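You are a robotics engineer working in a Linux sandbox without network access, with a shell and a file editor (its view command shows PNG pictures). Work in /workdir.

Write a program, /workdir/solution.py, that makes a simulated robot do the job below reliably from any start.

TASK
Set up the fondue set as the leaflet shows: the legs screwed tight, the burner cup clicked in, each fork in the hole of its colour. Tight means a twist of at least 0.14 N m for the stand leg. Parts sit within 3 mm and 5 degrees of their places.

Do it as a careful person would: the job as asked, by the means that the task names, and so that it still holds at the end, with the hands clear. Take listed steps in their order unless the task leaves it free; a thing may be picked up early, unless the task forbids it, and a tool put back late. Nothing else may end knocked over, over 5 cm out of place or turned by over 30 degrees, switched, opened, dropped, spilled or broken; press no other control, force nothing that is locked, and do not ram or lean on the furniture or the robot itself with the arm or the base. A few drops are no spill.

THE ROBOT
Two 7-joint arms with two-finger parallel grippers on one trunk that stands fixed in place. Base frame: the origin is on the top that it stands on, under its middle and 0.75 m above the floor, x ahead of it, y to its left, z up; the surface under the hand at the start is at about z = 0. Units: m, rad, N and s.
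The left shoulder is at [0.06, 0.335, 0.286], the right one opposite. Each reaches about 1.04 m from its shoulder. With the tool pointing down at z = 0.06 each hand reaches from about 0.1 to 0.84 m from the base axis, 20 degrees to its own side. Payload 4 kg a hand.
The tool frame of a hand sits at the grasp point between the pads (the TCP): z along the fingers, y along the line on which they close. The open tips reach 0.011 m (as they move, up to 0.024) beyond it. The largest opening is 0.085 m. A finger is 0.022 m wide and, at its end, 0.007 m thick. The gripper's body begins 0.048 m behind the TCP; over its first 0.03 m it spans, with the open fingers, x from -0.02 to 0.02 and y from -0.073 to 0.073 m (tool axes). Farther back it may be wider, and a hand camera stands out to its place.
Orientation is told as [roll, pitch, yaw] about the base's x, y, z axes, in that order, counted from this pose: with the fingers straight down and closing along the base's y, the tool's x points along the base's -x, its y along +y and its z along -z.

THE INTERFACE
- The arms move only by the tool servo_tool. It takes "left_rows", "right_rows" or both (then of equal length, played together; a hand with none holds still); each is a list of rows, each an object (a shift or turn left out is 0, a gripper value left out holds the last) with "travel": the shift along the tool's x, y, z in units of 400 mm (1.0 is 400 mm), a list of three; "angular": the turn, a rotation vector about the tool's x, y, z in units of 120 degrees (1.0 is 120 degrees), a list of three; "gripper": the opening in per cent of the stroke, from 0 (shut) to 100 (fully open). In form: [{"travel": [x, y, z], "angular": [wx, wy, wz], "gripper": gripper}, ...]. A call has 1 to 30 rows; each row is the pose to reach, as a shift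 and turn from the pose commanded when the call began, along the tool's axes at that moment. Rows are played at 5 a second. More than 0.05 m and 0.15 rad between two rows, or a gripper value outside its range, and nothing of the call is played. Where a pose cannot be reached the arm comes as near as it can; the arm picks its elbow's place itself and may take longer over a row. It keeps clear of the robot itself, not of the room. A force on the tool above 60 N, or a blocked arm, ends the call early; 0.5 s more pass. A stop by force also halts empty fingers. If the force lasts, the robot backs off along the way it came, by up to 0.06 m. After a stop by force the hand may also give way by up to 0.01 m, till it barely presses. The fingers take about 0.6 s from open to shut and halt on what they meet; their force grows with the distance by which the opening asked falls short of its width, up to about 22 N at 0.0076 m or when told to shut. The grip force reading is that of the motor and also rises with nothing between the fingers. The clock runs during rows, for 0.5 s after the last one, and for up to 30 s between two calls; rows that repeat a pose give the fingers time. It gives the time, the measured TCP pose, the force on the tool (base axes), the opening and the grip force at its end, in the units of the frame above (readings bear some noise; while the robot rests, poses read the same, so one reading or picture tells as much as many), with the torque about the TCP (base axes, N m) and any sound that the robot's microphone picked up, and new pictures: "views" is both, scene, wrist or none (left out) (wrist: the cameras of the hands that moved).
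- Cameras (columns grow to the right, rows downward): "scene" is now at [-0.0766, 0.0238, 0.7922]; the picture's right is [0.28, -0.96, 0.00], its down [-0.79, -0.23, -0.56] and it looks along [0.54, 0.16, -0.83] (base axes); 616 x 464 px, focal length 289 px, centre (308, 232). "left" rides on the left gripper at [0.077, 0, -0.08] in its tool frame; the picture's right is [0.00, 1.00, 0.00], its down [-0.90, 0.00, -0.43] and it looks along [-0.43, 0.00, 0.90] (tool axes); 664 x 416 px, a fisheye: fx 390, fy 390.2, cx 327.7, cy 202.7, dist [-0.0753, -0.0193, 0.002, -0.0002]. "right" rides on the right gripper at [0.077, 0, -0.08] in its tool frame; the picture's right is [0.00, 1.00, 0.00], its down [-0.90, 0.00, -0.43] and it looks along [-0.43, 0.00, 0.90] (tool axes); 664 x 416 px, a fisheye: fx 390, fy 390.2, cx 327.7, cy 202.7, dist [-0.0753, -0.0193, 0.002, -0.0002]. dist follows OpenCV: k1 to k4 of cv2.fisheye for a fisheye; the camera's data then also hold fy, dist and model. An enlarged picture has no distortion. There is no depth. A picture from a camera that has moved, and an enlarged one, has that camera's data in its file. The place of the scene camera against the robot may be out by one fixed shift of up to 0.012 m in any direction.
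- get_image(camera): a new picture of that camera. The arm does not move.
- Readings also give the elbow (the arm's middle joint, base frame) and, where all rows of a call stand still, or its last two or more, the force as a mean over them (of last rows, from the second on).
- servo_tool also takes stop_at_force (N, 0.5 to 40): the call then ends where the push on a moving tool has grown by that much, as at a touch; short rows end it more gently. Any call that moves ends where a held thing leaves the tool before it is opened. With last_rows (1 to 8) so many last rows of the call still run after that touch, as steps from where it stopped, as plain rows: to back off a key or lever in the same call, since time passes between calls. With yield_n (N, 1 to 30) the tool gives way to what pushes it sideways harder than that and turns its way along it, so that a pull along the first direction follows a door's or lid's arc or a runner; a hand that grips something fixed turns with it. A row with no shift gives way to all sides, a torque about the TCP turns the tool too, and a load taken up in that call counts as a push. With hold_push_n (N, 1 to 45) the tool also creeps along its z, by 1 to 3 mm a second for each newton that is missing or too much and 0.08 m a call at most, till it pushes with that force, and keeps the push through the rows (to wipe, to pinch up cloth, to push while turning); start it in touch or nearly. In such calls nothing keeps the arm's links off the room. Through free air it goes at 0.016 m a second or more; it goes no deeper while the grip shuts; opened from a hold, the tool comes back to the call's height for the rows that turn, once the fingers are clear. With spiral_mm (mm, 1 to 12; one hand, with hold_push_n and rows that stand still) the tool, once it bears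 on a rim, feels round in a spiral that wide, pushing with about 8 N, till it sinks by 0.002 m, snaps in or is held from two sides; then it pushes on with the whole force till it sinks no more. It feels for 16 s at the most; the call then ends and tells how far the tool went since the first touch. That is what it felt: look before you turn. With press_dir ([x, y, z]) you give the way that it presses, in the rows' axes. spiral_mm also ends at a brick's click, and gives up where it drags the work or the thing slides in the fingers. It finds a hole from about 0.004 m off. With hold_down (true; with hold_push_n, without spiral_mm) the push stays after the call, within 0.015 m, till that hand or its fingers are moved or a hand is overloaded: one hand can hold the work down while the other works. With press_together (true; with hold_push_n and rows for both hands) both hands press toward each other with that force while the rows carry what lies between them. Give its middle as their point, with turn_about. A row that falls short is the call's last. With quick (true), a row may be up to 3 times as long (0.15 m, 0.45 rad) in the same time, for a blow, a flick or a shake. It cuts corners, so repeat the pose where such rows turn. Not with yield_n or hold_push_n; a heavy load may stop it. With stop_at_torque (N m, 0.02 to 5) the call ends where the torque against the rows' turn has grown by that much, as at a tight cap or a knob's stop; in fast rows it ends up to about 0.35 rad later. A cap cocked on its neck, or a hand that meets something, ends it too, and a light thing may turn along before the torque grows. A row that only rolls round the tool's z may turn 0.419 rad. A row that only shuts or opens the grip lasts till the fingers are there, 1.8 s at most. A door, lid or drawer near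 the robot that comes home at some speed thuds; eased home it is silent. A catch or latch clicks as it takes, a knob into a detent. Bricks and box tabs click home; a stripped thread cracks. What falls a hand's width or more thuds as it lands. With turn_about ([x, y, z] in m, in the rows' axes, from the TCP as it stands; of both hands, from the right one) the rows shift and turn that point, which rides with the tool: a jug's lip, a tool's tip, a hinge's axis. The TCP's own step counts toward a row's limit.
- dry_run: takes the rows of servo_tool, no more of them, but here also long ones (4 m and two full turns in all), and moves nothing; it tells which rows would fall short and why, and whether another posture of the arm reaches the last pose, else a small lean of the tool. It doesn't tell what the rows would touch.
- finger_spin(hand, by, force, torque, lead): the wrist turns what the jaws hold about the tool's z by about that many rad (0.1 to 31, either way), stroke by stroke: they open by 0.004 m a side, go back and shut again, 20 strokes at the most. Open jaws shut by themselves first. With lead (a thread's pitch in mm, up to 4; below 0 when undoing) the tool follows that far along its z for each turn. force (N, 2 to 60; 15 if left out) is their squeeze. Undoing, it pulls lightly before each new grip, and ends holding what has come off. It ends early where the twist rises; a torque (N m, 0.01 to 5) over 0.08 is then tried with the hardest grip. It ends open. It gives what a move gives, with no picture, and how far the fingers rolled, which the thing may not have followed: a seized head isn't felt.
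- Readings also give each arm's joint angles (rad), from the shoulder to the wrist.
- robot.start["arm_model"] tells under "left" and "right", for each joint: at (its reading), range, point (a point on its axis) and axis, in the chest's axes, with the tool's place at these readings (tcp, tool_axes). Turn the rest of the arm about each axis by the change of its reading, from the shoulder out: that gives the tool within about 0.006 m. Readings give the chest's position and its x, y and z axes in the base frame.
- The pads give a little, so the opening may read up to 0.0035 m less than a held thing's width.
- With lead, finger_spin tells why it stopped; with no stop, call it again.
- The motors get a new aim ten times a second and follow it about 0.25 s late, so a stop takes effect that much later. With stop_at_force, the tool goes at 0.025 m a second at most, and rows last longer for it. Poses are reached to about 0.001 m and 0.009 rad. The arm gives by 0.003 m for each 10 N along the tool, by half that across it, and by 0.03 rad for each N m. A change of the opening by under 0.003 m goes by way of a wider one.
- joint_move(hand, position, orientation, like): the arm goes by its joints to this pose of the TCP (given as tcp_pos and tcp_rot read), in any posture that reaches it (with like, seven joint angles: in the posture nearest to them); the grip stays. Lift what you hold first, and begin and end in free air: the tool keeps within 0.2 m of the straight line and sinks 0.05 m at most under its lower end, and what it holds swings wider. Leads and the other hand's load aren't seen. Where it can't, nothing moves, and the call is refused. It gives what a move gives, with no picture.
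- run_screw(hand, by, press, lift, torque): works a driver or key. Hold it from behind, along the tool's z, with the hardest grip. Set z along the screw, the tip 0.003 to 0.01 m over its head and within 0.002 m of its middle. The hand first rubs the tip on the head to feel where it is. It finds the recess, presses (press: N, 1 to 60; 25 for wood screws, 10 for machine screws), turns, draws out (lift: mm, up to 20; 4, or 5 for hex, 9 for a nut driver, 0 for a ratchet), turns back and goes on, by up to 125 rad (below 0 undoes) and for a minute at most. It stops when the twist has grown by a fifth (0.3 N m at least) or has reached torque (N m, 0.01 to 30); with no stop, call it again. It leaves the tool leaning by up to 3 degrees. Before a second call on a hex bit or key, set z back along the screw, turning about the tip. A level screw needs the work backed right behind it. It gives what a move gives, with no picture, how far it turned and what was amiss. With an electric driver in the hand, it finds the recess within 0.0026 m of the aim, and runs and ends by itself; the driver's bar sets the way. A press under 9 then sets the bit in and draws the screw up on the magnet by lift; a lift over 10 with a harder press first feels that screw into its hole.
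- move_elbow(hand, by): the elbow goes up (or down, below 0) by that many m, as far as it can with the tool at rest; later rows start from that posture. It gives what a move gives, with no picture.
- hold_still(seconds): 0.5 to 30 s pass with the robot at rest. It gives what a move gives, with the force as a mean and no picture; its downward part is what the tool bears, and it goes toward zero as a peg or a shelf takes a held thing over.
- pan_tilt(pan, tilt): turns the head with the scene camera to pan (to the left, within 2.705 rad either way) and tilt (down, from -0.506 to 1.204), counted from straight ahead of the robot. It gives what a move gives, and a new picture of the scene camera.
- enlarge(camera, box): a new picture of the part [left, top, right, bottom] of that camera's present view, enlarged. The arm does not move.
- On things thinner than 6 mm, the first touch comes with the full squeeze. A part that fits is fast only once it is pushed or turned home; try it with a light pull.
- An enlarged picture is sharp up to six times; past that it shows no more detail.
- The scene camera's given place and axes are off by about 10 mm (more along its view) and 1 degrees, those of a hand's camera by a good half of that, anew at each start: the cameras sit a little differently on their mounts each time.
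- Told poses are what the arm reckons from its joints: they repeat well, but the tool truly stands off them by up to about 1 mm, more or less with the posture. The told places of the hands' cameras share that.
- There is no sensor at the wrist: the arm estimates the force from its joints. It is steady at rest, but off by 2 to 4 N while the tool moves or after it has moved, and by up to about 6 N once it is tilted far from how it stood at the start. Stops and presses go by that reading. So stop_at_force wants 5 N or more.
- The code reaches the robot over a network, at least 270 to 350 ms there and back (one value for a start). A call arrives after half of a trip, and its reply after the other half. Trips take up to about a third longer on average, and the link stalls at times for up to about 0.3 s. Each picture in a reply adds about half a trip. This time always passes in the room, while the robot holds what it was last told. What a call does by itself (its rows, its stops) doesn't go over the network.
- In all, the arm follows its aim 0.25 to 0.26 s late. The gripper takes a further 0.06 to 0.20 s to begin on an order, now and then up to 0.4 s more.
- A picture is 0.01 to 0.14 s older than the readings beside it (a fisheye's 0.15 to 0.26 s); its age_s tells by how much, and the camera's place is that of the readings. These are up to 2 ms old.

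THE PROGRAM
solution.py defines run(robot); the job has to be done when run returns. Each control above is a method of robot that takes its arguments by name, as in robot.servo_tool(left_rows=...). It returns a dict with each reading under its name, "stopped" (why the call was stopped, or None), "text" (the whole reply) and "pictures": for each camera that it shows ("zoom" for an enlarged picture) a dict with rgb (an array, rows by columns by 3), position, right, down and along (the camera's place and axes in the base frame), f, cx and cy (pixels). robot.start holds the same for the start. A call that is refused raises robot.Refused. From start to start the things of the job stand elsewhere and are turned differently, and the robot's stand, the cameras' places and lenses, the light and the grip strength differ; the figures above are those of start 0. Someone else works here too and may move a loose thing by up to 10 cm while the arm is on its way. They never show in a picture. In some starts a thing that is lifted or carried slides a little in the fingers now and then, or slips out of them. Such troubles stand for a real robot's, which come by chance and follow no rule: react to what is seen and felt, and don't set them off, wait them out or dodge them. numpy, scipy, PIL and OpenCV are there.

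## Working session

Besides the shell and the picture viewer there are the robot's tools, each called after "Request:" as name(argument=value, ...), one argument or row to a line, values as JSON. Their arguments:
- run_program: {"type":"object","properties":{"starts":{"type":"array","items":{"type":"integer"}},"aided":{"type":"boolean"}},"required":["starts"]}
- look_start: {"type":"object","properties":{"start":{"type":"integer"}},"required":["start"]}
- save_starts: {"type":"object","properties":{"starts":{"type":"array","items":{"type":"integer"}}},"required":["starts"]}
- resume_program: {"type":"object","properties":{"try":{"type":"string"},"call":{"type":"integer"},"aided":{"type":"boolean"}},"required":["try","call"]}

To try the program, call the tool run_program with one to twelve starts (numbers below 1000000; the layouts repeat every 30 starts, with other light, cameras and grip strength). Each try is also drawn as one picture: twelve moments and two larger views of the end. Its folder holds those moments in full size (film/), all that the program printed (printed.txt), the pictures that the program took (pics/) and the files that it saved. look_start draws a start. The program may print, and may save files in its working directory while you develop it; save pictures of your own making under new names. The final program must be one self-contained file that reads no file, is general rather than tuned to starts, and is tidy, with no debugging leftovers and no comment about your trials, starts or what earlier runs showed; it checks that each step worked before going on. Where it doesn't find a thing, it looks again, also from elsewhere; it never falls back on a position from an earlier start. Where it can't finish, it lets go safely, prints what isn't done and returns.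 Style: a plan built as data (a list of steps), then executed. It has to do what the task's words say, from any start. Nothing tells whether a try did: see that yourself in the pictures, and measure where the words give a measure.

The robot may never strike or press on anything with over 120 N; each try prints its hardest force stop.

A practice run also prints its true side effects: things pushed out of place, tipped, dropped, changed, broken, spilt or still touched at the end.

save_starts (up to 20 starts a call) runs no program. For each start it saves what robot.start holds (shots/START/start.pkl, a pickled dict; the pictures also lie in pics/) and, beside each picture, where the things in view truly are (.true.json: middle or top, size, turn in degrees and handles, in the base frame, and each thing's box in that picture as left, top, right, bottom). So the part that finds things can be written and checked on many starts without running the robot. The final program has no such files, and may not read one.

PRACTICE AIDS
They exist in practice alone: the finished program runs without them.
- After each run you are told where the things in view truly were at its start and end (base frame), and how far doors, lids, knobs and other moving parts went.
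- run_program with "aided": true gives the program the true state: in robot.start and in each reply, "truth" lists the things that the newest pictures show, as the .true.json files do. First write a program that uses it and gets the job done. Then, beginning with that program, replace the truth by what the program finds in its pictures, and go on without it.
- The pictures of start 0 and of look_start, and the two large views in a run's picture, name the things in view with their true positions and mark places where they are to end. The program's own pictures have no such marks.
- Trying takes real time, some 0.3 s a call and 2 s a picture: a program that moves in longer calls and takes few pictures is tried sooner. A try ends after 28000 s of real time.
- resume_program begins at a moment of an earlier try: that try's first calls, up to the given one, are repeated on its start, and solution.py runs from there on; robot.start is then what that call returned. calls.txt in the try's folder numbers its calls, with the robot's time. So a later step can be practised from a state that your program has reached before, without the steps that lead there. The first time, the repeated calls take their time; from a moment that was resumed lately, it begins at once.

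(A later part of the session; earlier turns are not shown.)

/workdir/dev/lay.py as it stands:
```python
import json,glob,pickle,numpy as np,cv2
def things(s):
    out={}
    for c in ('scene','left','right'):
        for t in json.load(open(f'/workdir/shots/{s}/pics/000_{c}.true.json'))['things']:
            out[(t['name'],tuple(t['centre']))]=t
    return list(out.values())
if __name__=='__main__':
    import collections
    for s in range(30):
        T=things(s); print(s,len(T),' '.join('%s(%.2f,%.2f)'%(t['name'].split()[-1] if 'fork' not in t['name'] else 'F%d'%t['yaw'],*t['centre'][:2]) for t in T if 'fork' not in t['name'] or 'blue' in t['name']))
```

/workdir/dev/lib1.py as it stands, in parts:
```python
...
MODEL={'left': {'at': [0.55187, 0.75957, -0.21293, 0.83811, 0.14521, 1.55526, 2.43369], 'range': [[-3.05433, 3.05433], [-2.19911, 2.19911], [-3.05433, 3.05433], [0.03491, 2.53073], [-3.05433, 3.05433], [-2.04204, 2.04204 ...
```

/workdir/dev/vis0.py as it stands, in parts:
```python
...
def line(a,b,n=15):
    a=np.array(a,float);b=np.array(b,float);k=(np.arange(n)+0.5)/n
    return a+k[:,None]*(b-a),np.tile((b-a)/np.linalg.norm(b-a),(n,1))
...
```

```bash
mkdir -p /workdir/src && cd /workdir/src && cat > a_base.py <<'E'
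"""Sets up the fondue set as its leaflet shows.

Parts are found and measured by fitting their outlines to camera pictures. Grasps and arm
postures are chosen against a simple model of the room. PLAN, at the end, lists the steps.
Lengths are in metres and angles in radians; poses are 4 x 4 matrices in the base frame.
"""
import math
from dataclasses import dataclass
from typing import Callable

import cv2
import numpy as np
from scipy.spatial.transform import Rotation

# ------------------------------------------------------------------------------ geometry

X, Y, Z = np.eye(3)
DOWN = np.diag([-1.0, 1.0, -1.0, 1.0])  # the tool's pose at roll = pitch = yaw = 0
THIRD = 2 * math.pi / 3


class Setback(Exception):
    """Something did not work; the step may be tried again."""


def shift(x=0.0, y=0.0, z=0.0):
    pose = np.eye(4)
    pose[:3, 3] = x, y, z
    return pose


def spin(axis, angle):
    """Rotation matrices about a unit axis, for one angle or an array of angles."""
    cross = np.array([[0, -axis[2], axis[1]], [axis[2], 0, -axis[0]], [-axis[1], axis[0], 0]])
    angle = np.asarray(angle, float)[..., None, None]
    return np.eye(3) + np.sin(angle) * cross + (1 - np.cos(angle)) * (cross @ cross)


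def frame(position, axes):
    pose = shift(*position)
    pose[:3, :3] = axes
    return pose


def turn(axis, angle):
    return frame((0, 0, 0), spin(axis, angle))


def twist(values):
    """The pose for a shift (first three values) and a rotation vector (last three)."""
    return frame(values[:3], cv2.Rodrigues(np.array(values[3:], float))[0])


def untwist(pose):
    return np.r_[pose[:3, 3], Rotation.from_matrix(pose[:3, :3]).as_rotvec()]


def inverse(pose):
    return frame(-pose[:3, :3].T @ pose[:3, 3], pose[:3, :3].T)


def apply(pose, points):
    return np.asarray(points) @ pose[:3, :3].T + pose[:3, 3]


def raised(pose, height):
    return shift(z=height) @ pose


def apart(a, b):
    """Distance and angle between two poses."""
    step = untwist(inverse(a) @ b)
    return np.linalg.norm(step[:3]), np.linalg.norm(step[3:])


def unit(vector):
    return vector / (np.linalg.norm(vector, axis=-1, keepdims=True) + 1e-12)


def lean(pose):
    """Angle between the pose's z axis and the vertical."""
    return math.acos(np.clip(pose[2, 2], -1, 1))


def heading(vector):
    return math.atan2(vector[1], vector[0])


def around(count):
    return np.arange(count) * 2 * math.pi / count


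# ------------------------------------------------------------------------------ solids

@dataclass
class Solid:
    """A box, or (with a ring radius) a tube round its z axis, grown by a skin."""
    pose: np.ndarray
    half: tuple
    ring: float = -1.0
    skin: float = 0.0

    def at(self, pose):
        return Solid(pose @ self.pose, self.half, self.ring, self.skin)

    def balls(self):
        """Points (with radius 0) that cover the outside of the solid."""
        levels = np.linspace(-self.half[2], self.half[2], 2 + int(self.half[2] / 0.01))
        if self.ring < 0:
            rim = [(x * self.half[0], y * self.half[1]) for x in (-1, 0, 1) for y in (-1, 1)]
        else:
            outer = self.ring + self.half[0]
            rim = [(outer * math.cos(a), outer * math.sin(a)) for a in around(4 + int(outer * 250))]
        points = apply(self.pose, [(x, y, z) for x, y in rim for z in levels])
        return np.c_[points, np.zeros(len(points))]


def box(xs, ys, zs):
    middle = [(a + b) / 2 for a, b in (xs, ys, zs)]
    return Solid(shift(*middle), tuple(abs(b - a) / 2 for a, b in (xs, ys, zs)))


def tube(inner, outer, low, high):
    wall, ring = ((outer - inner) / 2, (outer + inner) / 2) if inner else (outer, 0.0)
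    return Solid(shift(z=(low + high) / 2), (wall, 1.0, (high - low) / 2), ring)


def capsule(a, b, radius):
    a, b = np.asarray(a, float), np.asarray(b, float)
    along = unit(b - a)
    side = unit(np.cross(along, X if abs(along[0]) < 0.9 else Y))
    axes = np.array([side, np.cross(along, side), along]).T
    return Solid(frame((a + b) / 2, axes), (0, 0, np.linalg.norm(b - a) / 2), skin=radius)


class Obstacles:
    """Signed distances to a list of solids."""

    def __init__(self, solids):
        self.poses = np.array([inverse(s.pose) for s in solids])
        self.half = np.array([s.half for s in solids], float)
        self.ring = np.array([s.ring for s in solids])
        self.skin = np.array([s.skin for s in solids])

    def each(self, points, which=slice(None)):
        poses, ring = self.poses[which], self.ring[which]
        local = np.abs(poses[:, :3, :3] @ points.T + poses[:, :3, 3:])
        tubes = ring >= 0
        local[tubes, 0] = np.abs(np.hypot(local[tubes, 0], local[tubes, 1]) - ring[tubes, None])
        local -= self.half[which][:, :, None]
        outside = np.sqrt((np.maximum(local, 0) ** 2).sum(1))
        return outside + np.minimum(local.max(1), 0) - self.skin[which][:, None]

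    def gaps(self, balls, far=0.05):
        """The gap between each ball (x, y, z, radius) and the nearest solid, up to far."""
        points, middle = balls[:, :3], balls[:, :3].mean(0)
        spread = (np.linalg.norm(points - middle, axis=1) + balls[:, 3]).max()
        near = np.flatnonzero(self.each(middle[None])[:, 0] < spread + far)
        if not len(near):
            return np.full(len(balls), far)
        return np.minimum(self.each(points, near).min(0) - balls[:, 3], far)


def carried(pose, balls):
    return np.c_[apply(pose, balls[:, :3]), balls[:, 3]]


# ------------------------------------------------------------------------------ arm and gripper

STROKE = 0.085
PAD_LENGTH = 0.0375
SWIVELS = np.array([0, -0.3, 0.3, -0.6, 0.6, -0.95, 0.95])


def fingertip(opening):
    """How far the fingertips reach beyond the TCP."""
    return 0.0246 - 0.0575 + math.sqrt(0.0575 ** 2 - (opening / 2 - 0.006) ** 2)


def gripper_balls(opening):
    """The gripper and wrist in tool axes; all but the fingers are grown by a margin."""
    half, tip = opening / 2, fingertip(opening)
    side = [(x, y, tip, 0) for x in (-0.007, 0, 0.007) for y in (half, half + 0.0066)]
    side += [(x, y, tip - d, 0) for x in (-0.011, 0, 0.011) for y in (half, half + 0.0066)
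             for d in (0.004, 0.011, 0.019, 0.028, PAD_LENGTH)]
    side += [(x, half + 0.013, tip - d, 0) for x in (-0.0075, 0, 0.0075) for d in (0.008, 0.02, 0.033)]
    for k in np.linspace(0, 1, 4):
        inner = (1 - k) * np.array([half + 0.007, tip - 0.05]) + k * np.array([0.013, -0.066])
        outer = (1 - k) * np.array([half + 0.026, tip - 0.051]) + k * np.array([0.06 + half / 6, -0.075])
        for x in (-0.014, 0, 0.014):
            side += [(x, *inner, 0.008), (x * 0.7, *(inner + outer) / 2, 0.008), (x * 0.7, *outer, 0.009)]
    side = np.array(side)
    body = [(0, 0, -0.07, 0.025), (0, 0, -0.1, 0.044), (-0.042, 0, -0.11, 0.03),
            (0.083, 0, -0.093, 0.025), (0.055, 0, -0.115, 0.015)]
    body += [(0.056, y, -0.152, 0.026) for y in (-0.028, 0, 0.028)]
    body += [(0, 0, z, 0.055) for z in (-0.14, -0.18, -0.22, -0.26, -0.31)]
    return np.vstack([side, side * [1, -1, 1, 1], body])


def link_balls(shoulder, elbow, wrist):
    """Upper arm and forearm, grown by a margin, for arrays of elbow and wrist places."""
    points = [shoulder + k * (elbow - shoulder) for k in (0.4, 0.6, 0.8, 1.0)]
    points += [elbow + k * (wrist - elbow) for k in (0.25, 0.5, 0.75, 1.0)]
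    points = np.stack(points, -2)
    return np.concatenate([points, np.full(points.shape[:-1] + (1,), 0.07)], -1)


class Arm:
    """Kinematics of one arm, taken from the robot's own model."""

    def __init__(self, model, chest):
        self.limits = np.array(model["range"])
        self.points = np.array(model["point"]) + chest
        self.axes = unit(np.array(model["axis"]))
        self.tool = frame(np.array(model["tcp"]) + chest, np.array(model["tool_axes"]).T)
        points, axes, tool = self.forward(-np.array([model["at"]]))
        self.points, self.axes, self.tool = points[0], axes[0], tool[0]
        self.signs = np.sign(self.axes.sum(1))
        self.shoulder = np.r_[self.points[0, :2], self.points[1, 2]]
        self.upper, self.fore, self.hand = np.diff(np.r_[self.points[1::2, 2], self.tool[2, 3]])

    def forward(self, postures):
        """Joint places, joint axes and tool poses for an array of postures."""
        rotation, offset = np.tile(np.eye(3), (len(postures), 1, 1)), np.zeros((len(postures), 3))
        points, axes = [], []
        for point, axis, angle in zip(self.points, self.axes, postures.T):
            points.append(rotation @ point + offset)
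            axes.append(rotation @ axis)
            rotation = rotation @ spin(axis, angle)
            offset = points[-1] - rotation @ point
        tool = np.tile(np.eye(4), (len(postures), 1, 1))
        tool[:, :3, :3] = rotation @ self.tool[:3, :3]
        tool[:, :3, 3] = rotation @ self.tool[:3, 3] + offset
        return np.stack(points, 1), np.stack(axes, 1), tool

    def postures(self, pose):
        """Approximate postures [branch, swivel, joint] and their links; None if out of reach."""
        wrist = pose[:3, 3] - self.hand * pose[:3, 2]
        span = np.linalg.norm(wrist - self.shoulder)
        if not 0.258 < span < self.upper + self.fore - 0.02:
            return None
        along = (wrist - self.shoulder) / span
        up = unit(Z - along[2] * along)
        foot = (span ** 2 + self.upper ** 2 - self.fore ** 2) / (2 * span)
        out = np.outer(np.cos(SWIVELS), up) + np.outer(np.sin(SWIVELS), np.cross(along, up))
        elbow = self.shoulder + foot * along + math.sqrt(self.upper ** 2 - foot ** 2) * out
        upper, fore = unit(elbow - self.shoulder), unit(wrist - elbow)
        q1, q2 = np.arctan2(upper[:, 1], upper[:, 0]), np.arccos(upper[:, 2])
        axes = spin(Z, q1) @ spin(Y, q2)
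        local = np.einsum("nij,ni->nj", axes, fore)
        q3, q4 = np.arctan2(local[:, 1], local[:, 0]), np.arccos(local[:, 2])
        rest = (axes @ spin(Z, q3) @ spin(Y, q4)).transpose(0, 2, 1) @ pose[:3, :3] @ self.tool[:3, :3].T
        q5, q6 = np.arctan2(rest[:, 1, 2], rest[:, 0, 2]), np.arccos(np.clip(rest[:, 2, 2], -1, 1))
        q7 = np.arctan2(rest[:, 2, 1], -rest[:, 2, 0])
        pi = math.pi
        branches = [[q1 + a * pi, q2 * (1 - 2 * a), q3 + a * pi, q4, q5 + b * pi, q6 * (1 - 2 * b), q7 + b * pi]
                    for a in (0, 1) for b in (0, 1)]
        postures = np.array(branches).transpose(0, 2, 1) * self.signs
        return (postures + pi) % (2 * pi) - pi, link_balls(self.shoulder, elbow, wrist)

    def settle(self, posture, pose):
        """The exact posture for the pose next to an approximate one."""
        for _ in range(6):
            points, axes, tool = (a[0] for a in self.forward(posture[None]))
            miss = np.r_[pose[:3, 3] - tool[:3, 3], 0.3 * untwist(pose @ inverse(tool))[3:]]
            rates = np.c_[np.cross(axes, tool[:3, 3] - points), 0.3 * axes].T
            posture = posture + rates.T @ np.linalg.solve(rates @ rates.T + 1e-5 * np.eye(6), miss)
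        return posture

    def slack(self, postures):
        """How far each joint is from the end of its range."""
        return np.minimum(postures - self.limits[:, 0], self.limits[:, 1] - postures)
E
cat > d_hand.py <<'E'


# ------------------------------------------------------------------------------ moving a hand

class Link:
    """Calls to the robot, and its latest readings."""

    def __init__(self, robot):
        self.robot = robot
        self.readings = robot.start

    def call(self, control, **arguments):
        try:
            reply = getattr(self.robot, control)(**arguments)
        except self.robot.Refused as refusal:
            raise Setback(f"{control} was refused: {refusal}") from None
        if "left_tcp_pos" in reply:
            self.readings = reply
        return reply


class Hand:
    """One arm with its gripper and camera."""

    def __init__(self, link, name):
        self.link, self.name = link, name
        start = link.robot.start
        self.arm = Arm(start["arm_model"][name], np.array(start["chest position"]))
        self.lens = Lens(start["pictures"][name], self.pose)
        self.chance = np.random.default_rng(0)

    def reading(self, key):
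        return np.array(self.link.readings[f"{self.name}_{key}"])

    @property
    def pose(self):
        axes = Rotation.from_euler("xyz", self.reading("tcp_rot")).as_matrix()
        return frame(self.reading("tcp_pos"), axes) @ DOWN

    @property
    def posture(self):
        return self.reading("joint angles")

    @property
    def opening(self):
        return float(self.reading("opening"))

    def solids(self):
        """This arm as an obstacle for the other one."""
        points, _, tool = (a[0] for a in self.arm.forward(self.posture[None]))
        palm = apply(tool, [[0, 0, -0.06]])[0]
        return [capsule(points[1], points[3], 0.07), capsule(points[3], points[5], 0.07),
                capsule(points[5], palm, 0.07), capsule(palm, palm, 0.12)]

    # -- planning

    def options(self, poses, balls, obstacles):
        """Postures for the first pose from which all poses are reached, and what each costs."""
        nothing = np.zeros((0, 7)), np.zeros(0)
        found = [self.arm.postures(pose) for pose in poses]
        if any(f is None for f in found):
            return nothing
        postures, links = np.array([f[0] for f in found]), np.array([f[1] for f in found])
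        slack = self.arm.slack(postures).min(0)
        usable = (slack.min(-1) > 0.08) & (np.abs(postures - postures[0]).max((0, 3)) < 1.3)
        if not usable.any():
            return nothing
        near = min(obstacles.gaps(carried(pose, b)).min() for pose, b in zip(poses, balls))
        if near < 0.0009:
            return nothing
        gaps = obstacles.gaps(links.reshape(-1, 4), 0.08).reshape(links.shape[:3]).min((0, 2))
        usable &= gaps > 0
        cost = (np.maximum(0.6 - slack[..., [0, 2, 4, 6]], 0).sum(-1) * 2
                + np.maximum(0.25 - slack[..., [1, 3, 5]], 0).sum(-1) * 3
                + np.abs(SWIVELS) * 0.7 + np.maximum(0.06 - gaps, 0) * 15
                + np.maximum(0.4 - np.abs(postures[..., 5]).min(0), 0) * 3)
        return postures[0][usable], cost[usable]

    def margin(self, start, end, balls, obstacles, enough):
        """The least gap on the joints' straight way between two postures."""
        count = 1 + int(np.abs(end - start).max() / 0.05)
        points, _, tools = self.arm.forward(np.linspace(start, end, count + 1))
        least = obstacles.gaps(link_balls(self.arm.shoulder, points[:, 3], points[:, 5]).reshape(-1, 4)).min()
        for k in np.argsort(np.abs(np.arange(count + 1) - count / 2)):
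            if least < enough:
                break
            least = min(least, obstacles.gaps(carried(tools[k], balls)).min())
        return least

    def route(self, goal, balls, obstacles):
        """Postures to pass on a free way from the present posture to the goal."""
        start = self.posture
        need = min(0.02, *(self.margin(q, q, balls, obstacles, -1) - 0.003 for q in (start, goal)))

        def free(*postures):
            return all(self.margin(a, b, balls, obstacles, need) >= need for a, b in zip(postures, postures[1:]))

        if free(start, goal):
            return [goal]
        ends = self.arm.forward(np.array([start, goal]))[2]
        for height in (0.05, 0.1, 0.16):
            above = [self.arm.settle(q, raised(end, height)) for q, end in zip((start, goal), ends)]
            if self.arm.slack(np.array(above)).min() > 0.04:
                for way in ([above[0]], [above[1]], above):
                    if free(start, *way, goal):
                        return way + [goal]
        for spread in np.linspace(0.15, 0.7, 250):
            via = start + self.chance.uniform(0.2, 0.8) * (goal - start) + self.chance.normal(0, spread, 7)
            if self.arm.slack(via).min() > 0.1 and free(via, via) and free(start, via, goal):
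                return [via, goal]
        raise Setback(f"no free way for the {self.name} hand")

    # -- moving

    def swing(self, goal, depth=0):
        """Go to a posture by the joints, in pieces that keep the tool near a straight line."""
        start = self.posture
        tools = self.arm.forward(np.linspace(start, goal, 9))[2]
        places = tools[:, :3, 3]
        bow = np.linalg.norm(places - np.linspace(places[0], places[-1], 9), axis=1).max()
        sag = min(places[0, 2], places[-1, 2]) - places[:, 2].min()
        if depth >= 3 or (bow < 0.1 and sag < 0.025 and np.abs(goal - start).max() < 2.4):
            rpy = Rotation.from_matrix((tools[-1] @ DOWN)[:3, :3]).as_euler("xyz")
            try:
                reply = self.link.call("joint_move", hand=self.name, position=places[-1].tolist(),
                                       orientation=rpy.tolist(), like=goal.tolist())
            except Setback:
                if depth >= 3:
                    raise
            else:
                if reply["stopped"]:
                    raise Setback(f"the {self.name} arm was stopped: {reply['stopped']}")
                return
        self.swing((start + goal) / 2, depth + 1)
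        self.swing(goal, depth + 1)

    def travel(self, pose, posture, balls, obstacles):
        for via in self.route(self.arm.settle(posture, pose), balls, obstacles):
            self.swing(via)

    def rows(self, rows, **how):
        return self.link.call("servo_tool", **{f"{self.name}_rows": rows}, views="none", **how)

    def slide(self, goal, step=0.025, **how):
        """Move the tool in a straight line; the reply tells whether something stopped it."""
        while True:
            way = untwist(inverse(self.pose) @ goal)
            count = max(1, math.ceil(np.linalg.norm(way[:3]) / step), math.ceil(np.linalg.norm(way[3:]) / 0.1))
            rows = [{"travel": (way[:3] * k / count / 0.4).tolist(), "angular": (way[3:] * k / count / THIRD).tolist()}
                    for k in range(1, min(count, 30) + 1)]
            reply = self.rows(rows, **how)
            if count <= 30 or reply["stopped"] or "out of reach" in reply["text"]:
                return reply

    def go(self, goal, step=0.025, **how):
        """Move in a straight line through free air and make sure of arriving."""
        reply = self.slide(goal, step, **how)
        distance, angle = apart(self.pose, goal)
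        if distance > 0.004 or angle > 0.03:
            raise Setback(f"the {self.name} hand fell short by {distance:.3f} m: {reply['stopped'] or 'out of reach'}")

    def steady(self, goal):
        """Go to a pose and trim away what the arm's sag leaves over."""
        self.go(goal)
        for _ in range(2):
            distance, angle = apart(self.pose, goal)
            if distance > 0.0003 or angle > 0.003:
                self.slide(goal)

    def grip(self, opening):
        return self.rows([{"gripper": float(np.clip(100 * opening / STROKE, 0, 100))}])
E
```

```text
(no output)
```

```bash
cd /workdir/src && cat > b_parts.py <<'E'


# ------------------------------------------------------------------------------ the parts

@dataclass
class Hold:
    """How an upright part is held: across it, or by its wall at a radius from its axis."""
    width: float
    low: float              # height on the part that the fingertips reach down to
    slack: float            # how much wider than the part the fingers open
    radius: float = 0.0
    slope: float = 0.0      # of the wall
    bearings: tuple = tuple(around(24))


@dataclass
class Kind:
    """The shape of a part, in a frame with z along its axis and the origin at its lower end."""
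    name: str
    solids: list
    hold: Hold = None
    depth: float = 0.0                   # how far it goes into or over what takes it
    turns: tuple = tuple(around(24))     # turns about its axis in which it fits its place
    lying: tuple = None                  # where along its axis it is held when it lies

    def balls(self):
        return np.vstack([solid.balls() for solid in self.solids])


BOARD_TOP = 0.018
HOLDER_TOP = 0.128
STUDS = [apply(turn(Z, a), [0.075, 0, 0]) for a in around(3)]
HOLES = [np.array([(k - 2.5) * 0.031, -0.155, 0]) for k in range(6)]
FORK_COLOURS = ("red", "yellow", "green", "blue", "white", "purple")

BOARD = Kind("board", [box((-0.108, 0.108), (-0.185, 0.1), (0, BOARD_TOP)), tube(0.0285, 0.034, BOARD_TOP, 0.021),
                       box((-0.105, 0.105), (-0.173, -0.137), (0.114, HOLDER_TOP))]
             + [tube(0, 0.005, BOARD_TOP, 0.114).at(shift(x, -0.155)) for x in (-0.097, 0.097)]
             + [tube(0, 0.003, BOARD_TOP, 0.030).at(shift(*stud)) for stud in STUDS])
LEG = Kind("leg", [tube(0, 0.013, 0, 0.016), tube(0, 0.008, 0, 0.0785), tube(0, 0.004, 0, 0.093)],
           Hold(0.016, 0.037, 0.022), depth=0.012, lying=0.05)
CUP = Kind("burner cup", [tube(0.023, 0.028, 0, 0.024), tube(0, 0.028, 0, 0.003)],
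           Hold(0.056, 0.007, 0.016), depth=0.004)
TIN = Kind("fuel tin", [tube(0, 0.0225, 0, 0.038)], Hold(0.045, 0.024, 0.016), depth=0.021)
DAMPER = Kind("damper", [tube(0, 0.026, 0, 0.0066), tube(0, 0.025, 0, 0.0097), tube(0.009, 0.012, 0, 0.018)],
              Hold(0.052, 0.0018, 0.016), depth=0.006)
RING = Kind("pot ring", [tube(0.04, 0.0465, 0, 0.016)]
            + [box((0.045, 0.068), (-0.008, 0.008), (0, 0.0055)).at(turn(Z, a)) for a in around(3)]
            + [tube(0.0049, 0.0105, 0, 0.0055).at(shift(*stud)) for stud in STUDS],
            Hold(0.0065, 0.002, 0.018, 0.0428, bearings=tuple(a + b for a in around(3) for b in (-0.8, -0.52, -0.25))),
            depth=0.015, turns=tuple(around(3)))
POT = Kind("pot", [tube(0.0535, 0.058, 0.035, 0.0605), tube(0.051, 0.0555, 0.008, 0.035), tube(0, 0.053, 0.008, 0.012),
                   tube(0, 0.039, 0, 0.012), box((0.058, 0.122), (-0.011, 0.011), (0.04, 0.058))],
           Hold(0.004, 0.04, 0.02, 0.0553, 0.08), depth=0.008, turns=(0.0,))
CROCK = Kind("crock", [tube(0.0496, 0.0535, 0.045, 0.0575), tube(0.05, 0.059, 0.046, 0.0495),
                       tube(0.046, 0.051, 0.022, 0.046), tube(0.042, 0.047, 0, 0.022), tube(0, 0.044, 0, 0.005)],
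             Hold(0.0094, 0.044, 0.016, 0.0541), depth=0.046)
LID = Kind("lid", [tube(0, 0.054, 0, 0.011), tube(0, 0.006, 0, 0.025), tube(0, 0.012, 0.025, 0.037)],
           Hold(0.024, 0.018, 0.02), depth=0.006)
FORK = Kind("fork", [tube(0, 0.0037, 0, 0.022), tube(0, 0.0017, 0, 0.09), tube(0, 0.0045, 0.09, 0.101),
                     tube(0, 0.0065, 0.101, 0.177)], Hold(0.013, 0.125, 0.007), depth=0.101, lying=0.129)


@dataclass(eq=False)
class Part:
    name: str
    kind: Kind
    pose: np.ndarray = None     # None while it has not been found
    fitted: bool = False

    def solids(self):
        return [] if self.pose is None else [solid.at(self.pose) for solid in self.kind.solids]


def room(board):
    """The furniture, the leaflet and the robot's stand; the board lies in the table's middle."""
    middle = shift(*apply(board, [0, -0.0425, 0]))
    solids = [box((-2, 2), (-1.6, -0.595), (-1, 2)), box((0.33, 1.3), (-2, 2), (-1, 2)),
              box((-0.3, 0.4), (0.595, 1.3), (-1, 0.19))]
    solids += [box((0.122 + 0.25 * z, 0.26), (-0.23, 0.23), (0, z + 0.04)) for z in np.arange(0, 0.3, 0.04)]
    return [solid.at(middle) for solid in solids] + STAND


STAND = [tube(0, 0.052, 0, 0.05), box((-0.09, 0.045), (-0.035, 0.035), (0, 0.13)),
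         capsule((-0.02, 0, 0.1), (-0.09, 0, 0.8), 0.03)]
STAND += [capsule((0.06, y, 0), (0.06, y, 0.29), 0.052) for y in (-0.33, 0.33)]


def grasps(part, tilt):
    """Tool poses that hold the part, with the tool tilted about the line its fingers close on."""
    hold, pose = part.kind.hold, part.pose
    tool = DOWN @ shift(z=0.008 - fingertip(hold.width))
    if lean(pose) > 1:
        along = unit(pose[:3, 2] * [1, 1, 0])
        spot = frame(apply(pose, [0, 0, part.kind.lying]), np.array([along, np.cross(Z, along), Z]).T)
        return [spot @ turn(Y, tilt) @ turn(Z, side) @ tool for side in (0, math.pi)]
    height = hold.low + 0.008 * math.cos(tilt) + 0.009 * abs(math.sin(tilt))
    spot = shift(0, hold.radius, height) @ turn(X, -hold.slope) @ turn(Y, tilt) @ tool
    return [pose @ turn(Z, bearing) @ spot for bearing in hold.bearings]
E
cat > e_plan.py <<'E'


# ------------------------------------------------------------------------------ choosing grasps

TRAVEL_HEIGHT = 0.125   # what is carried stays above this, and so above every loose part
TILTS = (0.0, 0.2, -0.2, 0.38, -0.38, 0.55, -0.55, 0.75, -0.75)


@dataclass
class Choice:
    """A tool pose at a part, and the posture in which the hand waits near it."""
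    cost: float
    hand: Hand
    tool: np.ndarray
    waiting: np.ndarray
    posture: np.ndarray


def backed(tool, least=0.09):
    """The tool drawn back along its axis, to where its camera sees what it worked on."""
    rise = max(-tool[2, 2], 0.5)
    return tool @ shift(z=-min(max(least, (TRAVEL_HEIGHT + 0.025 - tool[2, 3]) / rise), 0.16))


def between(a, b):
    return [frame(a[:3, 3] + k * (b[:3, 3] - a[:3, 3]), a[:3, :3]) for k in (0.12, 0.27, 0.45, 0.7, 1.0)]


def rise_from(kind, pose):
    """How far a part is lifted to be carried off, or held over its place."""
    lowest = carried(pose, kind.balls())[:, 2].min()
    return max(TRAVEL_HEIGHT + 0.015 - lowest, kind.depth + 0.035 if lean(pose) < 1 else 0)


def rate(hand, tool, waiting, other, balls, obstacles):
    """Choices for a tool pose that is reached from one pose and left for another."""
    postures, costs = hand.options([waiting, tool, other], obstacles)
    if not len(costs):
        return []
    gap = 1.0
    for pose in [tool] + between(tool, waiting) + between(tool, other):
        gap = min(gap, obstacles.gaps(carried(pose, balls), 0.02).min())
        if gap < 0.001:
            return []
    costs = costs + 120 * max(0.014 - gap, 0)
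    return [Choice(costs[k], hand, tool, waiting, postures[k]) for k in np.argsort(costs)[:8]]


def pick_choices(hand, part, tool, obstacles):
    hold = part.kind.hold
    balls = gripper_balls(hold.width + hold.slack)
    own = Obstacles(part.solids() + [box((-2, 2), (-2, 2), (-1, 0))])
    if min(own.gaps(carried(pose, balls)).min() for pose in [tool] + between(tool, backed(tool))[:2]) < 0.0008:
        return []
    return rate(hand, tool, backed(tool), raised(tool, rise_from(part.kind, part.pose)), balls, obstacles)


def place_choices(hand, kind, tool, rise, obstacles):
    balls = gripper_balls(kind.hold.width + min(kind.hold.slack, 0.012))
    return rate(hand, tool, raised(tool, rise), backed(tool), balls, obstacles)


def effort(postures, other):
    """What it costs to go from each of some postures to another."""
    way = np.abs(np.asarray(postures) - other)
    return 0.12 * way.max(-1) + 0.1 * way[..., :6].sum(-1)


def best_carry(hand, part, goal, obstacles, banned, limit):
    """The cheapest grasp, under a cost limit, with which the hand can bring the part to its goal."""
    best, known = None, {}
    rise = rise_from(part.kind, goal)
    for tilt in TILTS:
        extra = 3.0 * abs(tilt) if lean(part.pose) < 1 else 2.0 * abs(tilt - 0.35)
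        if extra >= limit:
            continue
        for tool in grasps(part, tilt):
            if any(hand is h and apart(tool, pose)[1] < 0.15 for h, pose in banned):
                continue
            picks = pick_choices(hand, part, tool, obstacles)
            if not picks or picks[0].cost + extra >= limit:
                continue
            places = []
            for angle in part.kind.turns:
                pose = goal @ turn(Z, angle) @ inverse(part.pose) @ tool
                key = (np.round(pose, 3) + 0.0).tobytes()
                if key not in known:
                    known[key] = place_choices(hand, part.kind, pose, rise, obstacles)
                places += known[key]
            if not places:
                continue
            postures, costs = np.array([c.posture for c in places]), np.array([c.cost for c in places])
            for pick in picks:
                pick.cost += extra + effort(hand.posture, pick.posture) + (costs + effort(postures, pick.posture)).min()
                if pick.cost < limit:
                    best, limit = pick, pick.cost
    return best


def best_place(hand, kind, held, goal, obstacles):
    """The cheapest way for the hand to bring the part that it holds to its goal."""
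    rise = rise_from(kind, goal)
    choices = [choice for angle in kind.turns
               for choice in place_choices(hand, kind, goal @ turn(Z, angle) @ inverse(held), rise, obstacles)]
    return min(choices, key=lambda c: c.cost + effort(hand.posture, c.posture), default=None)
E
python3 - <<'E'
import re
s=open('/workdir/src/d_hand.py').read()
s=s.replace("def options(self, poses, balls, obstacles):","def options(self, poses, obstacles):")
s=s.replace("""        near = min(obstacles.gaps(carried(pose, b)).min() for pose, b in zip(poses, balls))
        if near < 0.0009:
            return nothing
""","")
s=s.replace('''    def solids(self):
        """This arm as an obstacle for the other one."""
        points, _, tool = (a[0] for a in self.arm.forward(self.posture[None]))''','''    def solids(self, posture):
        """This arm as an obstacle for the other one."""
        points, _, tool = (a[0] for a in self.arm.forward(posture[None]))''')
open('/workdir/src/d_hand.py','w').write(s)
E
cat > ../dev/t1.py <<'E'
import sys,pickle,time; sys.path.insert(0,'/workdir/dev')
from lay import things
for f in ('a_base','b_parts','d_hand','e_plan'): exec(open(f'/workdir/src/{f}.py').read())
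class Lens:
    def __init__(s,*a): pass
np.set_printoptions(precision=2,suppress=True,linewidth=200)
KN={'stand leg':LEG,'burner cup':CUP,'fuel tin':TIN,'burner damper':DAMPER,'pot ring':RING,'fondue pot':POT,'dip crock':CROCK,'fondue lid':LID}
def truth_pose(t):
    k=KN.get(t['name'],FORK); c=np.array(t['centre']); yaw=np.radians(t['yaw'])
    if k is FORK: return k,shift(*c)@turn(Z,yaw)@turn(X,-np.radians(t['tilt']))@shift(z=-0.0885)
    T=shift(c[0],c[1],t['foot_top_z'][0])@turn(Z,yaw)
    if k is POT: T=T@shift(-0.032)
    if k is RING: T=T@shift(-0.01)
    return k,T
if __name__=='__main__':
  for s in map(int,sys.argv[1:]):
    class R: start=pickle.load(open(f'/workdir/shots/{s}/start.pkl','rb'))
    link=Link(R); hands={h:Hand(link,h) for h in ('left','right')}
    parts=[Part(t['name'],*truth_pose(t)) for t in things(s)]
    f=[p for p in parts if p.name=='yellow fondue fork'][0]
    print(f.pose)
    B={3:(.3943,-.1604),1:(.385,.153),2:(.41,-.045),4:(.40,-.07),5:(.41,-.02)}[s]; B=shift(*B)
    goals=[(LEG,shift(*st)@shift(z=.018)) for st in STUDS]+[(CUP,shift(z=.018)),(TIN,shift(z=.021)),(DAMPER,shift(z=.054)),(RING,shift(z=.0965)),(POT,shift(z=.105)@turn(Z,1.92)),(CROCK,shift(z=.12)),(LID,shift(z=.172))]+[(FORK,shift(*h)@shift(z=.027)) for h in HOLES]
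    for k,g in goals:
        p=[p for p in parts if p.kind is k and not p.fitted][0]; t=time.time()
        obs=Obstacles(room(B)+[x.at(B) for x in BOARD.solids]+[x for o in parts if o is not p for x in o.solids()])
        res=[]
        for h in hands.values():
            c=best_carry(h,p,B@g,obs,[],20)
            if c is None: res.append('-'); continue
            c2=best_place(h,k,inverse(c.tool)@p.pose,B@g,obs)
            res.append('%s %.1f tilt %.2f q%s pl %.1f'%(h.name,c.cost,np.pi-lean(c.tool),c.posture,c2.cost))
        print(p.name[:12],p.pose[:2,3],res,'%.1fs'%(time.time()-t)); p.fitted=True; p.pose=B@g
E
cd /workdir && python3 dev/t1.py 3 5
```

```text
[[ 0.02  0.    1.    0.36]
 [-1.    0.    0.02 -0.41]
 [ 0.   -1.    0.    0.02]
 [ 0.    0.    0.    1.  ]]
stand leg [0.14 0.  ] ['left 1.5 tilt 0.00 q[ 1.34  0.29 -0.    2.09 -0.    0.76  1.12] pl 0.2', 'right 1.6 tilt 0.00 q[ 1.34  0.3   0.    2.08  0.    0.76 -0.92] pl 0.5'] 1.5s
stand leg [ 0.17 -0.13] ['left 1.0 tilt 0.00 q[1.33 0.54 0.   1.66 0.   0.94 2.3 ] pl 0.3', 'right 2.0 tilt 0.20 q[ 1.    0.26  0.    2.17 -0.05  0.91 -0.15] pl 0.3'] 1.5s
stand leg [ 0.2  -0.23] ['left 0.9 tilt 0.00 q[ 1.32  0.77  0.    1.22 -0.    1.15  1.56] pl 0.2', 'right 2.5 tilt 0.38 q[ 0.57  0.33  0.    2.15 -0.02  1.05 -0.03] pl 0.3'] 1.3s
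burner cup [ 0.28 -0.43] ['-', 'right 3.0 tilt 0.20 q[-0.4   0.3   0.    2.12  0.01  0.93  0.03] pl 1.3'] 1.0s
fuel tin [ 0.19 -0.36] ['left 2.6 tilt 0.20 q[ 1.27  1.04 -0.    0.69 -0.19  1.35  1.26] pl 1.2', 'right 4.6 tilt 0.55 q[-0.68  0.41  0.    2.12 -0.14  1.15 -0.15] pl 1.4'] 1.1s
burner dampe [ 0.43 -0.71] ['-', 'right 2.1 tilt 0.00 q[-0.8   0.66  0.    1.44 -0.    1.04 -2.36] pl 0.8'] 1.3s
pot ring [0.29 0.07] ['left 1.6 tilt 0.00 q[ 0.97  0.32  0.    2.05 -0.    0.77 -0.29] pl 0.3', 'right 1.1 tilt 0.00 q[ 1.08  0.45  0.    1.84  0.    0.86 -1.76] pl 0.3'] 0.6s
fondue pot [0.45 0.05] ['left 1.2 tilt 0.08 q[ 0.51  0.42  0.    1.87 -0.07  0.79  2.3 ] pl 0.3', 'right 1.2 tilt 0.08 q[ 0.74  0.51  0.    1.7  -0.02  0.84 -1.4 ] pl 0.3'] 0.9s
dip crock [0.21 0.24] ['left 3.6 tilt 0.38 q[ 0.51  0.33  0.    2.12 -0.16  1.05 -0.28] pl 1.1', 'right 2.2 tilt 0.00 q[ 1.3   0.66  0.    1.41  0.    1.07 -1.42] pl 1.1'] 2.1s
fondue lid [ 0.12 -0.53] ['left 3.6 tilt 0.75 q[ 1.23  0.92 -0.    1.2  -0.92  0.66  1.44] pl 0.2', 'right 2.6 tilt 0.20 q[-0.34  0.32  0.96  2.26 -0.19  0.88 -2.43] pl 0.3'] 1.4s
red fondue f [ 0.36 -0.51] ['-', 'right 4.1 tilt 0.00 q[-0.04  0.58  0.53  1.69 -0.34  0.97 -2.43] pl 0.7'] 0.4s
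yellow fondu [ 0.36 -0.41] ['-', '-'] 0.1s
green fondue [ 0.36 -0.57] ['-', 'right 5.2 tilt 0.20 q[-0.21  0.78  0.41  1.28 -0.19  1.3  -2.52] pl 2.2'] 0.3s
blue fondue  [ 0.36 -0.47] ['-', 'right 5.8 tilt 0.00 q[ 0.05  0.56  0.55  1.73 -0.35  0.95 -2.49] pl 2.3'] 0.2s
white fondue [ 0.36 -0.44] ['-', '-'] 0.1s
purple fondu [ 0.36 -0.54] ['-', 'right 4.2 tilt 0.00 q[-0.12  0.6   0.51  1.65 -0.34  0.99 -2.38] pl 2.3'] 0.3s
[[-0.19  0.    0.98  0.34]
 [-0.98 -0.   -0.19 -0.26]
 [ 0.   -1.    0.    0.02]
 [ 0.    0.    0.    1.  ]]
stand leg [ 0.07 -0.06] ['left 1.8 tilt 0.20 q[ 1.33  0.42  0.    1.9  -0.25  0.88  2.  ] pl 0.3', 'right 2.5 tilt 0.20 q[ 1.23  0.21  0.    2.24 -0.27  0.77 -1.04] pl 0.5'] 1.5s
stand leg [0.14 0.04] ['left 1.4 tilt 0.00 q[1.32 0.22 0.   2.19 0.   0.73 2.22] pl 0.3', 'right 1.2 tilt 0.00 q[ 1.37  0.36  0.    1.98 -0.    0.8  -1.25] pl 0.3'] 1.7s
stand leg [ 0.13 -0.1 ] ['left 1.1 tilt 0.00 q[1.42 0.47 0.   1.79 0.   0.88 1.71] pl 0.3', 'right 2.0 tilt 0.20 q[ 1.23  0.27  0.    2.15 -0.04  0.92 -0.14] pl 0.3'] 1.5s
burner cup [ 0.05 -0.23] ['left 3.9 tilt 0.20 q[ 1.5   0.58  0.    1.62 -0.17  0.79 -2.4 ] pl 1.3', '-'] 0.9s
fuel tin [ 0.2  -0.32] ['left 2.5 tilt 0.00 q[1.36 1.01 0.   0.73 0.   1.41 0.47] pl 1.3', 'right 4.3 tilt 0.55 q[ 0.02  0.45 -0.    2.05 -0.01  1.19 -0.02] pl 1.4'] 1.5s
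burner dampe [ 0.28 -0.27] ['left 1.5 tilt 0.00 q[1.22 0.92 0.   0.9  0.   1.31 1.82] pl 0.8', 'right 3.0 tilt 0.38 q[-0.03  0.41  0.    2.01 -0.16  1.09 -0.29] pl 0.8'] 1.6s
pot ring [0.3  0.23] ['left 2.0 tilt 0.20 q[ 0.34  0.35  0.    2.03 -0.14  0.93 -0.5 ] pl 0.3', 'right 1.2 tilt 0.00 q[ 1.12  0.76  0.    1.24 -0.    1.14 -0.87] pl 0.3'] 0.6s
fondue pot [0.47 0.21] ['left 1.2 tilt 0.08 q[ 0.15  0.32  0.    2.04 -0.08  0.72  2.3 ] pl 0.3', 'right 1.2 tilt 0.08 q[ 0.95  0.8   0.    1.15  0.02  1.11 -1.78] pl 0.3'] 0.8s
dip crock [0.3 0.4] ['left 2.6 tilt 0.00 q[-0.24  0.22  0.    2.17 -0.    0.76 -1.32] pl 1.1', 'right 3.3 tilt 0.38 q[ 1.08  1.01  0.    0.79 -0.38  1.25 -1.78] pl 1.1'] 2.0s
fondue lid [ 0.44 -0.56] ['-', 'right 1.4 tilt 0.00 q[-0.55  0.49  0.    1.77  0.    0.89 -2.25] pl 0.3'] 0.9s
red fondue f [ 0.32 -0.36] ['-', 'right 3.5 tilt 0.38 q[-0.15  0.75 -0.    1.34 -0.02  1.43 -0.04] pl 0.3'] 0.4s
yellow fondu [ 0.34 -0.26] ['-', 'right 5.8 tilt 0.00 q[-0.33  0.49 -0.61  1.87  0.36  0.89  2.5 ] pl 1.5'] 0.3s
green fondue [ 0.31 -0.42] ['-', 'right 4.3 tilt 0.38 q[-0.26  0.75  0.    1.34  0.03  1.43  0.06] pl 1.4'] 0.3s
blue fondue  [ 0.33 -0.32] ['-', 'right 4.7 tilt 0.38 q[-0.09  0.75  0.    1.33 -0.04  1.43 -0.09] pl 1.6'] 0.4s
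white fondue [ 0.34 -0.29] ['-', 'right 4.5 tilt 0.00 q[ 0.03  0.42  0.    1.89 -0.    0.83 -0.22] pl 2.3'] 0.3s
purple fondu [ 0.32 -0.39] ['-', 'right 3.7 tilt 0.38 q[-0.2   0.75  0.    1.34  0.    1.43  0.01] pl 2.0'] 0.3s
```

```bash
cd /workdir && cat > dev/x1.py <<'E'
import pickle
class Lens:
    def __init__(s,*a): pass
np.set_printoptions(precision=4,suppress=True,linewidth=200)
KN={'stand leg':LEG,'burner cup':CUP,'fuel tin':TIN,'burner damper':DAMPER,'pot ring':RING,'fondue pot':POT,'dip crock':CROCK,'fondue lid':LID}
def truth_pose(t):
    k=KN.get(t['name'],FORK); c=np.array(t['centre']); yaw=np.radians(t['yaw'])
    if k is FORK: return k,shift(*c)@turn(Z,yaw)@turn(X,-np.radians(t['tilt']))@shift(z=-0.0885)
    T=shift(c[0],c[1],t['foot_top_z'][0])@turn(Z,yaw)
    if k is POT: T=T@shift(-0.032)
    if k is RING: T=T@shift(-0.01)
    return k,T
LOG=[];OUT=[]
def P(*a): OUT.append(' '.join(map(str,a)))
def room(board):
    middle = shift(*apply(board, [0, -0.0425, 0]))
    solids = [box((-2, 2), (-1.6, -0.595), (-1, 2)), box((0.33, 1.3), (-2, 2), (-1, 2)), box((-0.3, 0.4), (0.595, 1.3), (-1, 0.19))]
    solids += [box((0.125 + 0.25 * z, 0.26), (-0.14, 0.3), (0, z + 0.04)) for z in np.arange(0, 0.3, 0.04)]
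    return [solid.at(middle) for solid in solids] + STAND
def run(robot):
    try: main(robot)
    finally:
        pickle.dump(LOG,open('log.pkl','wb')); open('out.txt','w').write('\n'.join(OUT))
def main(robot):
    robot.start['arm_model']=MODEL
    robot.start['pictures']={'left':0,'right':0}; robot.start['chest position']=[0,0,.2858]
    link=Link(robot); hands={h:Hand(link,h) for h in ('left','right')}
    def snap(cam,tag,box=(92,0,572,416),names=()):
        r=link.call('enlarge',camera=cam,box=list(box))
        LOG.append(dict(tag=tag,pic=r['pictures']['zoom'],read={k:v for k,v in link.readings.items() if k not in('pictures','arm_model')},own={k:v for k,v in r.items() if k!='pictures'}))
        P('   pic',len(LOG)-1,tag,[(t['name'],t['centre'],t['yaw'],t['tilt'],t['foot_top_z']) for t in r.get('truth',[]) if t['name'] in names])
        return r
    def say(r,h,tag):
        keep=[l for l in r['text'].split('\n') if not l.startswith(('left_','right_','chest','head','clock')) and 'joints allow' not in l]
        P(tag,r['clock'],h.pose[:3,3],'F',h.reading('wrist_force'),'op',h.opening,h.reading('grasp_force'),'|'.join(k[:110] for k in keep))
    T={}
    for cam in ('scene','left','right'):
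        for t in link.call('get_image',camera=cam)['truth']: T[t['name'],tuple(t['centre'])]=t
    parts=[Part(t['name'],*truth_pose(t)) for t in T.values() if 'base' not in t['name']]
    legs=np.array([p.pose[:3,3] for p in parts if p.kind is LEG]); P(legs,[t for t in T.values() if 'base' in t['name']])
    c=legs.mean(0); yaw=np.mean([(heading(l-c)+0.5)%THIRD-0.5 for l in legs]); B=shift(c[0],c[1])@turn(Z,yaw); P('B',c,yaw)
    park={}
    def fixed(without): return room(B)+[x.at(B) for x in BOARD.solids]+[x for o in parts if o is not without for x in o.solids()]
    for n,y,yw in (('left',0.42,-1.57),('right',-0.58,1.57)):
        pose=shift(0.36,y,0.3)@turn(Z,np.pi if n=='left' else 1.57)@DOWN
        q,cost=hands[n].options([pose],Obstacles(fixed(None))); park[n]=(pose,q[np.argmin(cost+effort(q,hands[n].posture))])
    other=lambda h:hands['left' if h.name=='right' else 'right']
    slab=[box((-2,2),(-2,2),(-1,0.1))]
    def goto(h,pose,q,part=None,held=None):
        balls=gripper_balls(h.opening)
        if held is not None: balls=np.vstack([balls,carried(held,part.kind.balls())])
        h.travel(pose,q,balls,Obstacles(fixed(part if held is not None else None)+other(h).solids(other(h).posture)+slab))
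    goals=[('burner cup',shift(z=.018)),('fuel tin',shift(z=.021)),('burner damper',shift(z=.054)),('pot ring',shift(z=.0965)),('fondue pot',shift(z=.105)@turn(Z,1.92)),('dip crock',shift(z=.12)),('fondue lid',shift(z=.172))]+[(c+' fondue fork',shift(*h)@shift(z=.027)) for c,h in zip(FORK_COLOURS[:2],HOLES)]
    below=None
    for name,g in goals:
        p=[p for p in parts if p.name==name][0]; k=p.kind; goal=B@g
        if k is POT: goal[2,3]=below+0.008
        if k is CROCK: goal[2,3]=below+0.0145
        if k is LID: goal[2,3]=below+0.052
        obs={n:Obstacles(fixed(p)+other(h).solids(park[other(h).name][1])) for n,h in hands.items()}
        cs=[best_carry(h,p,goal,obs[n],[],20) for n,h in hands.items()]
        c=min([c for c in cs if c],key=lambda c:c.cost); h=c.hand; o=other(h)
        P('==',name,h.name,round(c.cost,1),'tilt',round(np.pi-lean(c.tool),2))
        if apart(o.pose,park[o.name][0])[0]>0.02: goto(o,*park[o.name])
        h.grip(k.hold.width+k.hold.slack); goto(h,c.waiting,c.posture); snap(h.name,name+' look',names=[name])
        say(h.slide(c.tool@shift(z=-0.004),0.005,stop_at_force=9),h,'down'); h.steady(c.tool); say(h.grip(0),h,'grip')
        held=inverse(h.pose)@p.pose; snap(h.name,name+' gripped',names=[name])
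        h.slide(raised(h.pose,0.02),0.005); say(h.slide(raised(c.tool,rise_from(k,p.pose))),h,'lift'); snap(h.name,name+' lifted',(0,0,664,416),names=[name])
        c=best_place(h,k,held,goal,obs[h.name]); goto(h,c.waiting,c.posture,p,held); h.steady(c.waiting)
        P('expect',(h.pose@held)[:3,3]); snap(h.name,name+' over',(40,0,624,416),names=[name])
        if k in (FORK,RING,POT): 
            r=link.call('get_image',camera='scene')['pictures']['scene']; x=(apply(goal,[0,0,0.15 if k is FORK else 0.03])-r['position'])@np.array([r['right'],r['down'],r['along']]).T
            u,v=r['f']*x[0]/x[2]+r['cx'],r['f']*x[1]/x[2]+r['cy']; snap('scene',name+' scene',[int(u-52),int(v-39),int(u+52),int(v+39)])
        h.steady(raised(c.tool,k.depth+0.012)); snap(h.name,name+' near',(40,0,624,416),names=[name])
        r=h.slide(raised(c.tool,-0.012),0.002 if k is not FORK else 0.004,stop_at_force=7); say(r,h,'touch'); P('  part z',(h.pose@held)[2,3])
        if k in (CUP,TIN):
            say(h.rows([{}]*5,hold_push_n=8 if k is TIN else 25,spiral_mm=3,press_dir=(-h.pose[2,:3]).tolist()),h,'spiral'); P('  part z',(h.pose@held)[2,3])
        if k is CUP:
            snap(h.name,name+' pressed',names=[name]); say(h.slide(raised(h.pose,0.006),0.001,stop_at_force=6),h,'pull'); snap(h.name,name+' pulled',names=[name])
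            say(h.slide(raised(c.tool,-0.012),0.002,stop_at_force=15),h,'push')
        p.pose=h.pose@held; h.grip(k.hold.width+min(k.hold.slack,0.012)); h.go(backed(h.pose),0.015)
        r=snap(h.name,name+' left',names=[name,'fondue base'])
        t=[t for t in r['truth'] if t['name']==name]
        if t: below=t[0]['foot_top_z'][0]; p.pose[2,3]=below
        if k is FORK: h.go(raised(h.pose,0.06))
E
cat > dev/build.sh <<'E'
#!/bin/bash
# usage: build.sh src-parts... (names in src or dev)
cd /workdir; : > solution.py
for f in "$@"; do if [ -f src/$f.py ]; then cat src/$f.py; else cat dev/$f.py; fi >> solution.py; done
python3 -m py_compile solution.py
E
chmod +x dev/build.sh; grep '^MODEL' dev/lib1.py > dev/model3.py; dev/build.sh a_base b_parts d_hand e_plan model3 x1; (for i in $(seq 1 40); do sleep 20; ps aux --sort=-%cpu | head -4 | cut -c1-150; done > /tmp/ps.txt 2>&1 &)
```

```text
(no output)
```

Request:
resume_program(
  try="010_start3",
  call=80,
  aided=true,
)

```text
start 3: the program crashed; ended at 376 s after 3 calls; force stops 0; side effects: none; picture: runs/012_start3/film.png
truly, at the start (base frame, m): red fondue fork middle [0.448, -0.504, 0.022], turned -89.0 degrees; yellow fondue fork middle [0.446, -0.408, 0.022], turned -89.0 degrees; green fondue fork middle [0.449, -0.568, 0.022], turned -89.0 degrees; blue fondue fork middle [0.447, -0.472, 0.022], turned -89.0 degrees; white fondue fork middle [0.447, -0.44, 0.022], turned -89.0 degrees; purple fondue fork middle [0.448, -0.536, 0.022], turned -89.0 degrees; fuel tin middle [0.19, -0.364, 0.019], turned -53.0 degrees; burner damper middle [0.43, -0.709, 0.009], turned -1.0 degrees; pot ring middle [0.287, 0.062, 0.008], turned -85.0 degrees; fondue pot middle [0.456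, 0.081, 0.031], turned 82.0 degrees; dip crock middle [0.208, 0.238, 0.029], turned 23.0 degrees; fondue lid middle [0.12, -0.528, 0.019], turned 34.0 degrees; stand leg middle [0.137, 0.001, 0.047], turned 54.0 degrees; stand leg middle [0.172, -0.127, 0.047], turned 77.0 degrees; stand leg middle [0.204, -0.231, 0.047], turned -90.0 degrees; burner cup middle [0.283, -0.427, 0.012], turned 39.0 degrees
truly, at the end (base frame, m): red fondue fork middle [0.448, -0.504, 0.022], turned -89.0 degrees; yellow fondue fork middle [0.446, -0.408, 0.022], turned -89.0 degrees; green fondue fork middle [0.449, -0.568, 0.022], turned -89.0 degrees; blue fondue fork middle [0.447, -0.472, 0.022], turned -89.0 degrees; white fondue fork middle [0.447, -0.44, 0.022], turned -89.0 degrees; purple fondue fork middle [0.448, -0.536, 0.022], turned -89.0 degrees; fuel tin middle [0.19, -0.364, 0.019], turned -53.0 degrees; burner damper middle [0.43, -0.709, 0.009], turned -1.0 degrees; pot ring middle [0.287, 0.062, 0.008], turned -85.0 degrees; fondue pot middle [0.456, 0.081, 0.031], turned 82.0 degrees; dip crock middle [0.208, 0.238, 0.029], turned 23.0 degrees; fondue lid middle [0.12, -0.528, 0.019], turned 34.0 degrees; stand leg middle [0.361, -0.094, 0.065], turned 63.0 degrees; stand leg middle [0.474, -0.158, 0.065], turned -169.0 degrees; stand leg middle [0.361, -0.224, 0.065], turned -73.0 degrees; burner cup middle [0.283, -0.427, 0.012], turned 39.0 degrees
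Traceback (most recent call last):
  File "solution.py", line 666, in run
    try: main(robot)
         ~~~~^^^^^^^
  File "solution.py", line 707, in main
    c=min([c for c in cs if c],key=lambda c:c.cost); h=c.hand; o=other(h)
ValueError: min() iterable argument is empty
```

```bash
cd /workdir; cat runs/012_start3/out.txt; head -8 /tmp/ps.txt
```

```text
[[ 0.361 -0.094  0.018]
 [ 0.474 -0.158  0.018]
 [ 0.361 -0.224  0.018]] [{'name': 'fondue base', 'centre': [0.399, -0.201, 0.064], 'size': [0.285, 0.216, 0.128], 'yaw': -90.0, 'tilt': 0, 'foot_top_z': [0.0, 0.128]}]
B [ 0.3987 -0.1587  0.018 ] 0.0044329097208307315USER       PID %CPU %MEM    VSZ   RSS TTY      STAT START   TIME COMMAND
root         1  0.2  0.3  64788 12816 ?        S<Ll 19:52   0:10 /process_api --firecracker-init --addr 0.0.0.0:2024 --max-ws-buffer-size 32768 --bloc
root      2187  0.1  0.0      0     0 ?        I    20:53   0:00 [kdamond.0]
USER       PID %CPU %MEM    VSZ   RSS TTY      STAT START   TIME COMMAND
root         1  0.2  0.3  64820 12836 ?        S<Ll 19:52   0:10 /process_api --firecracker-init --addr 0.0.0.0:2024 --max-ws-buffer-size 32768 --bloc
```

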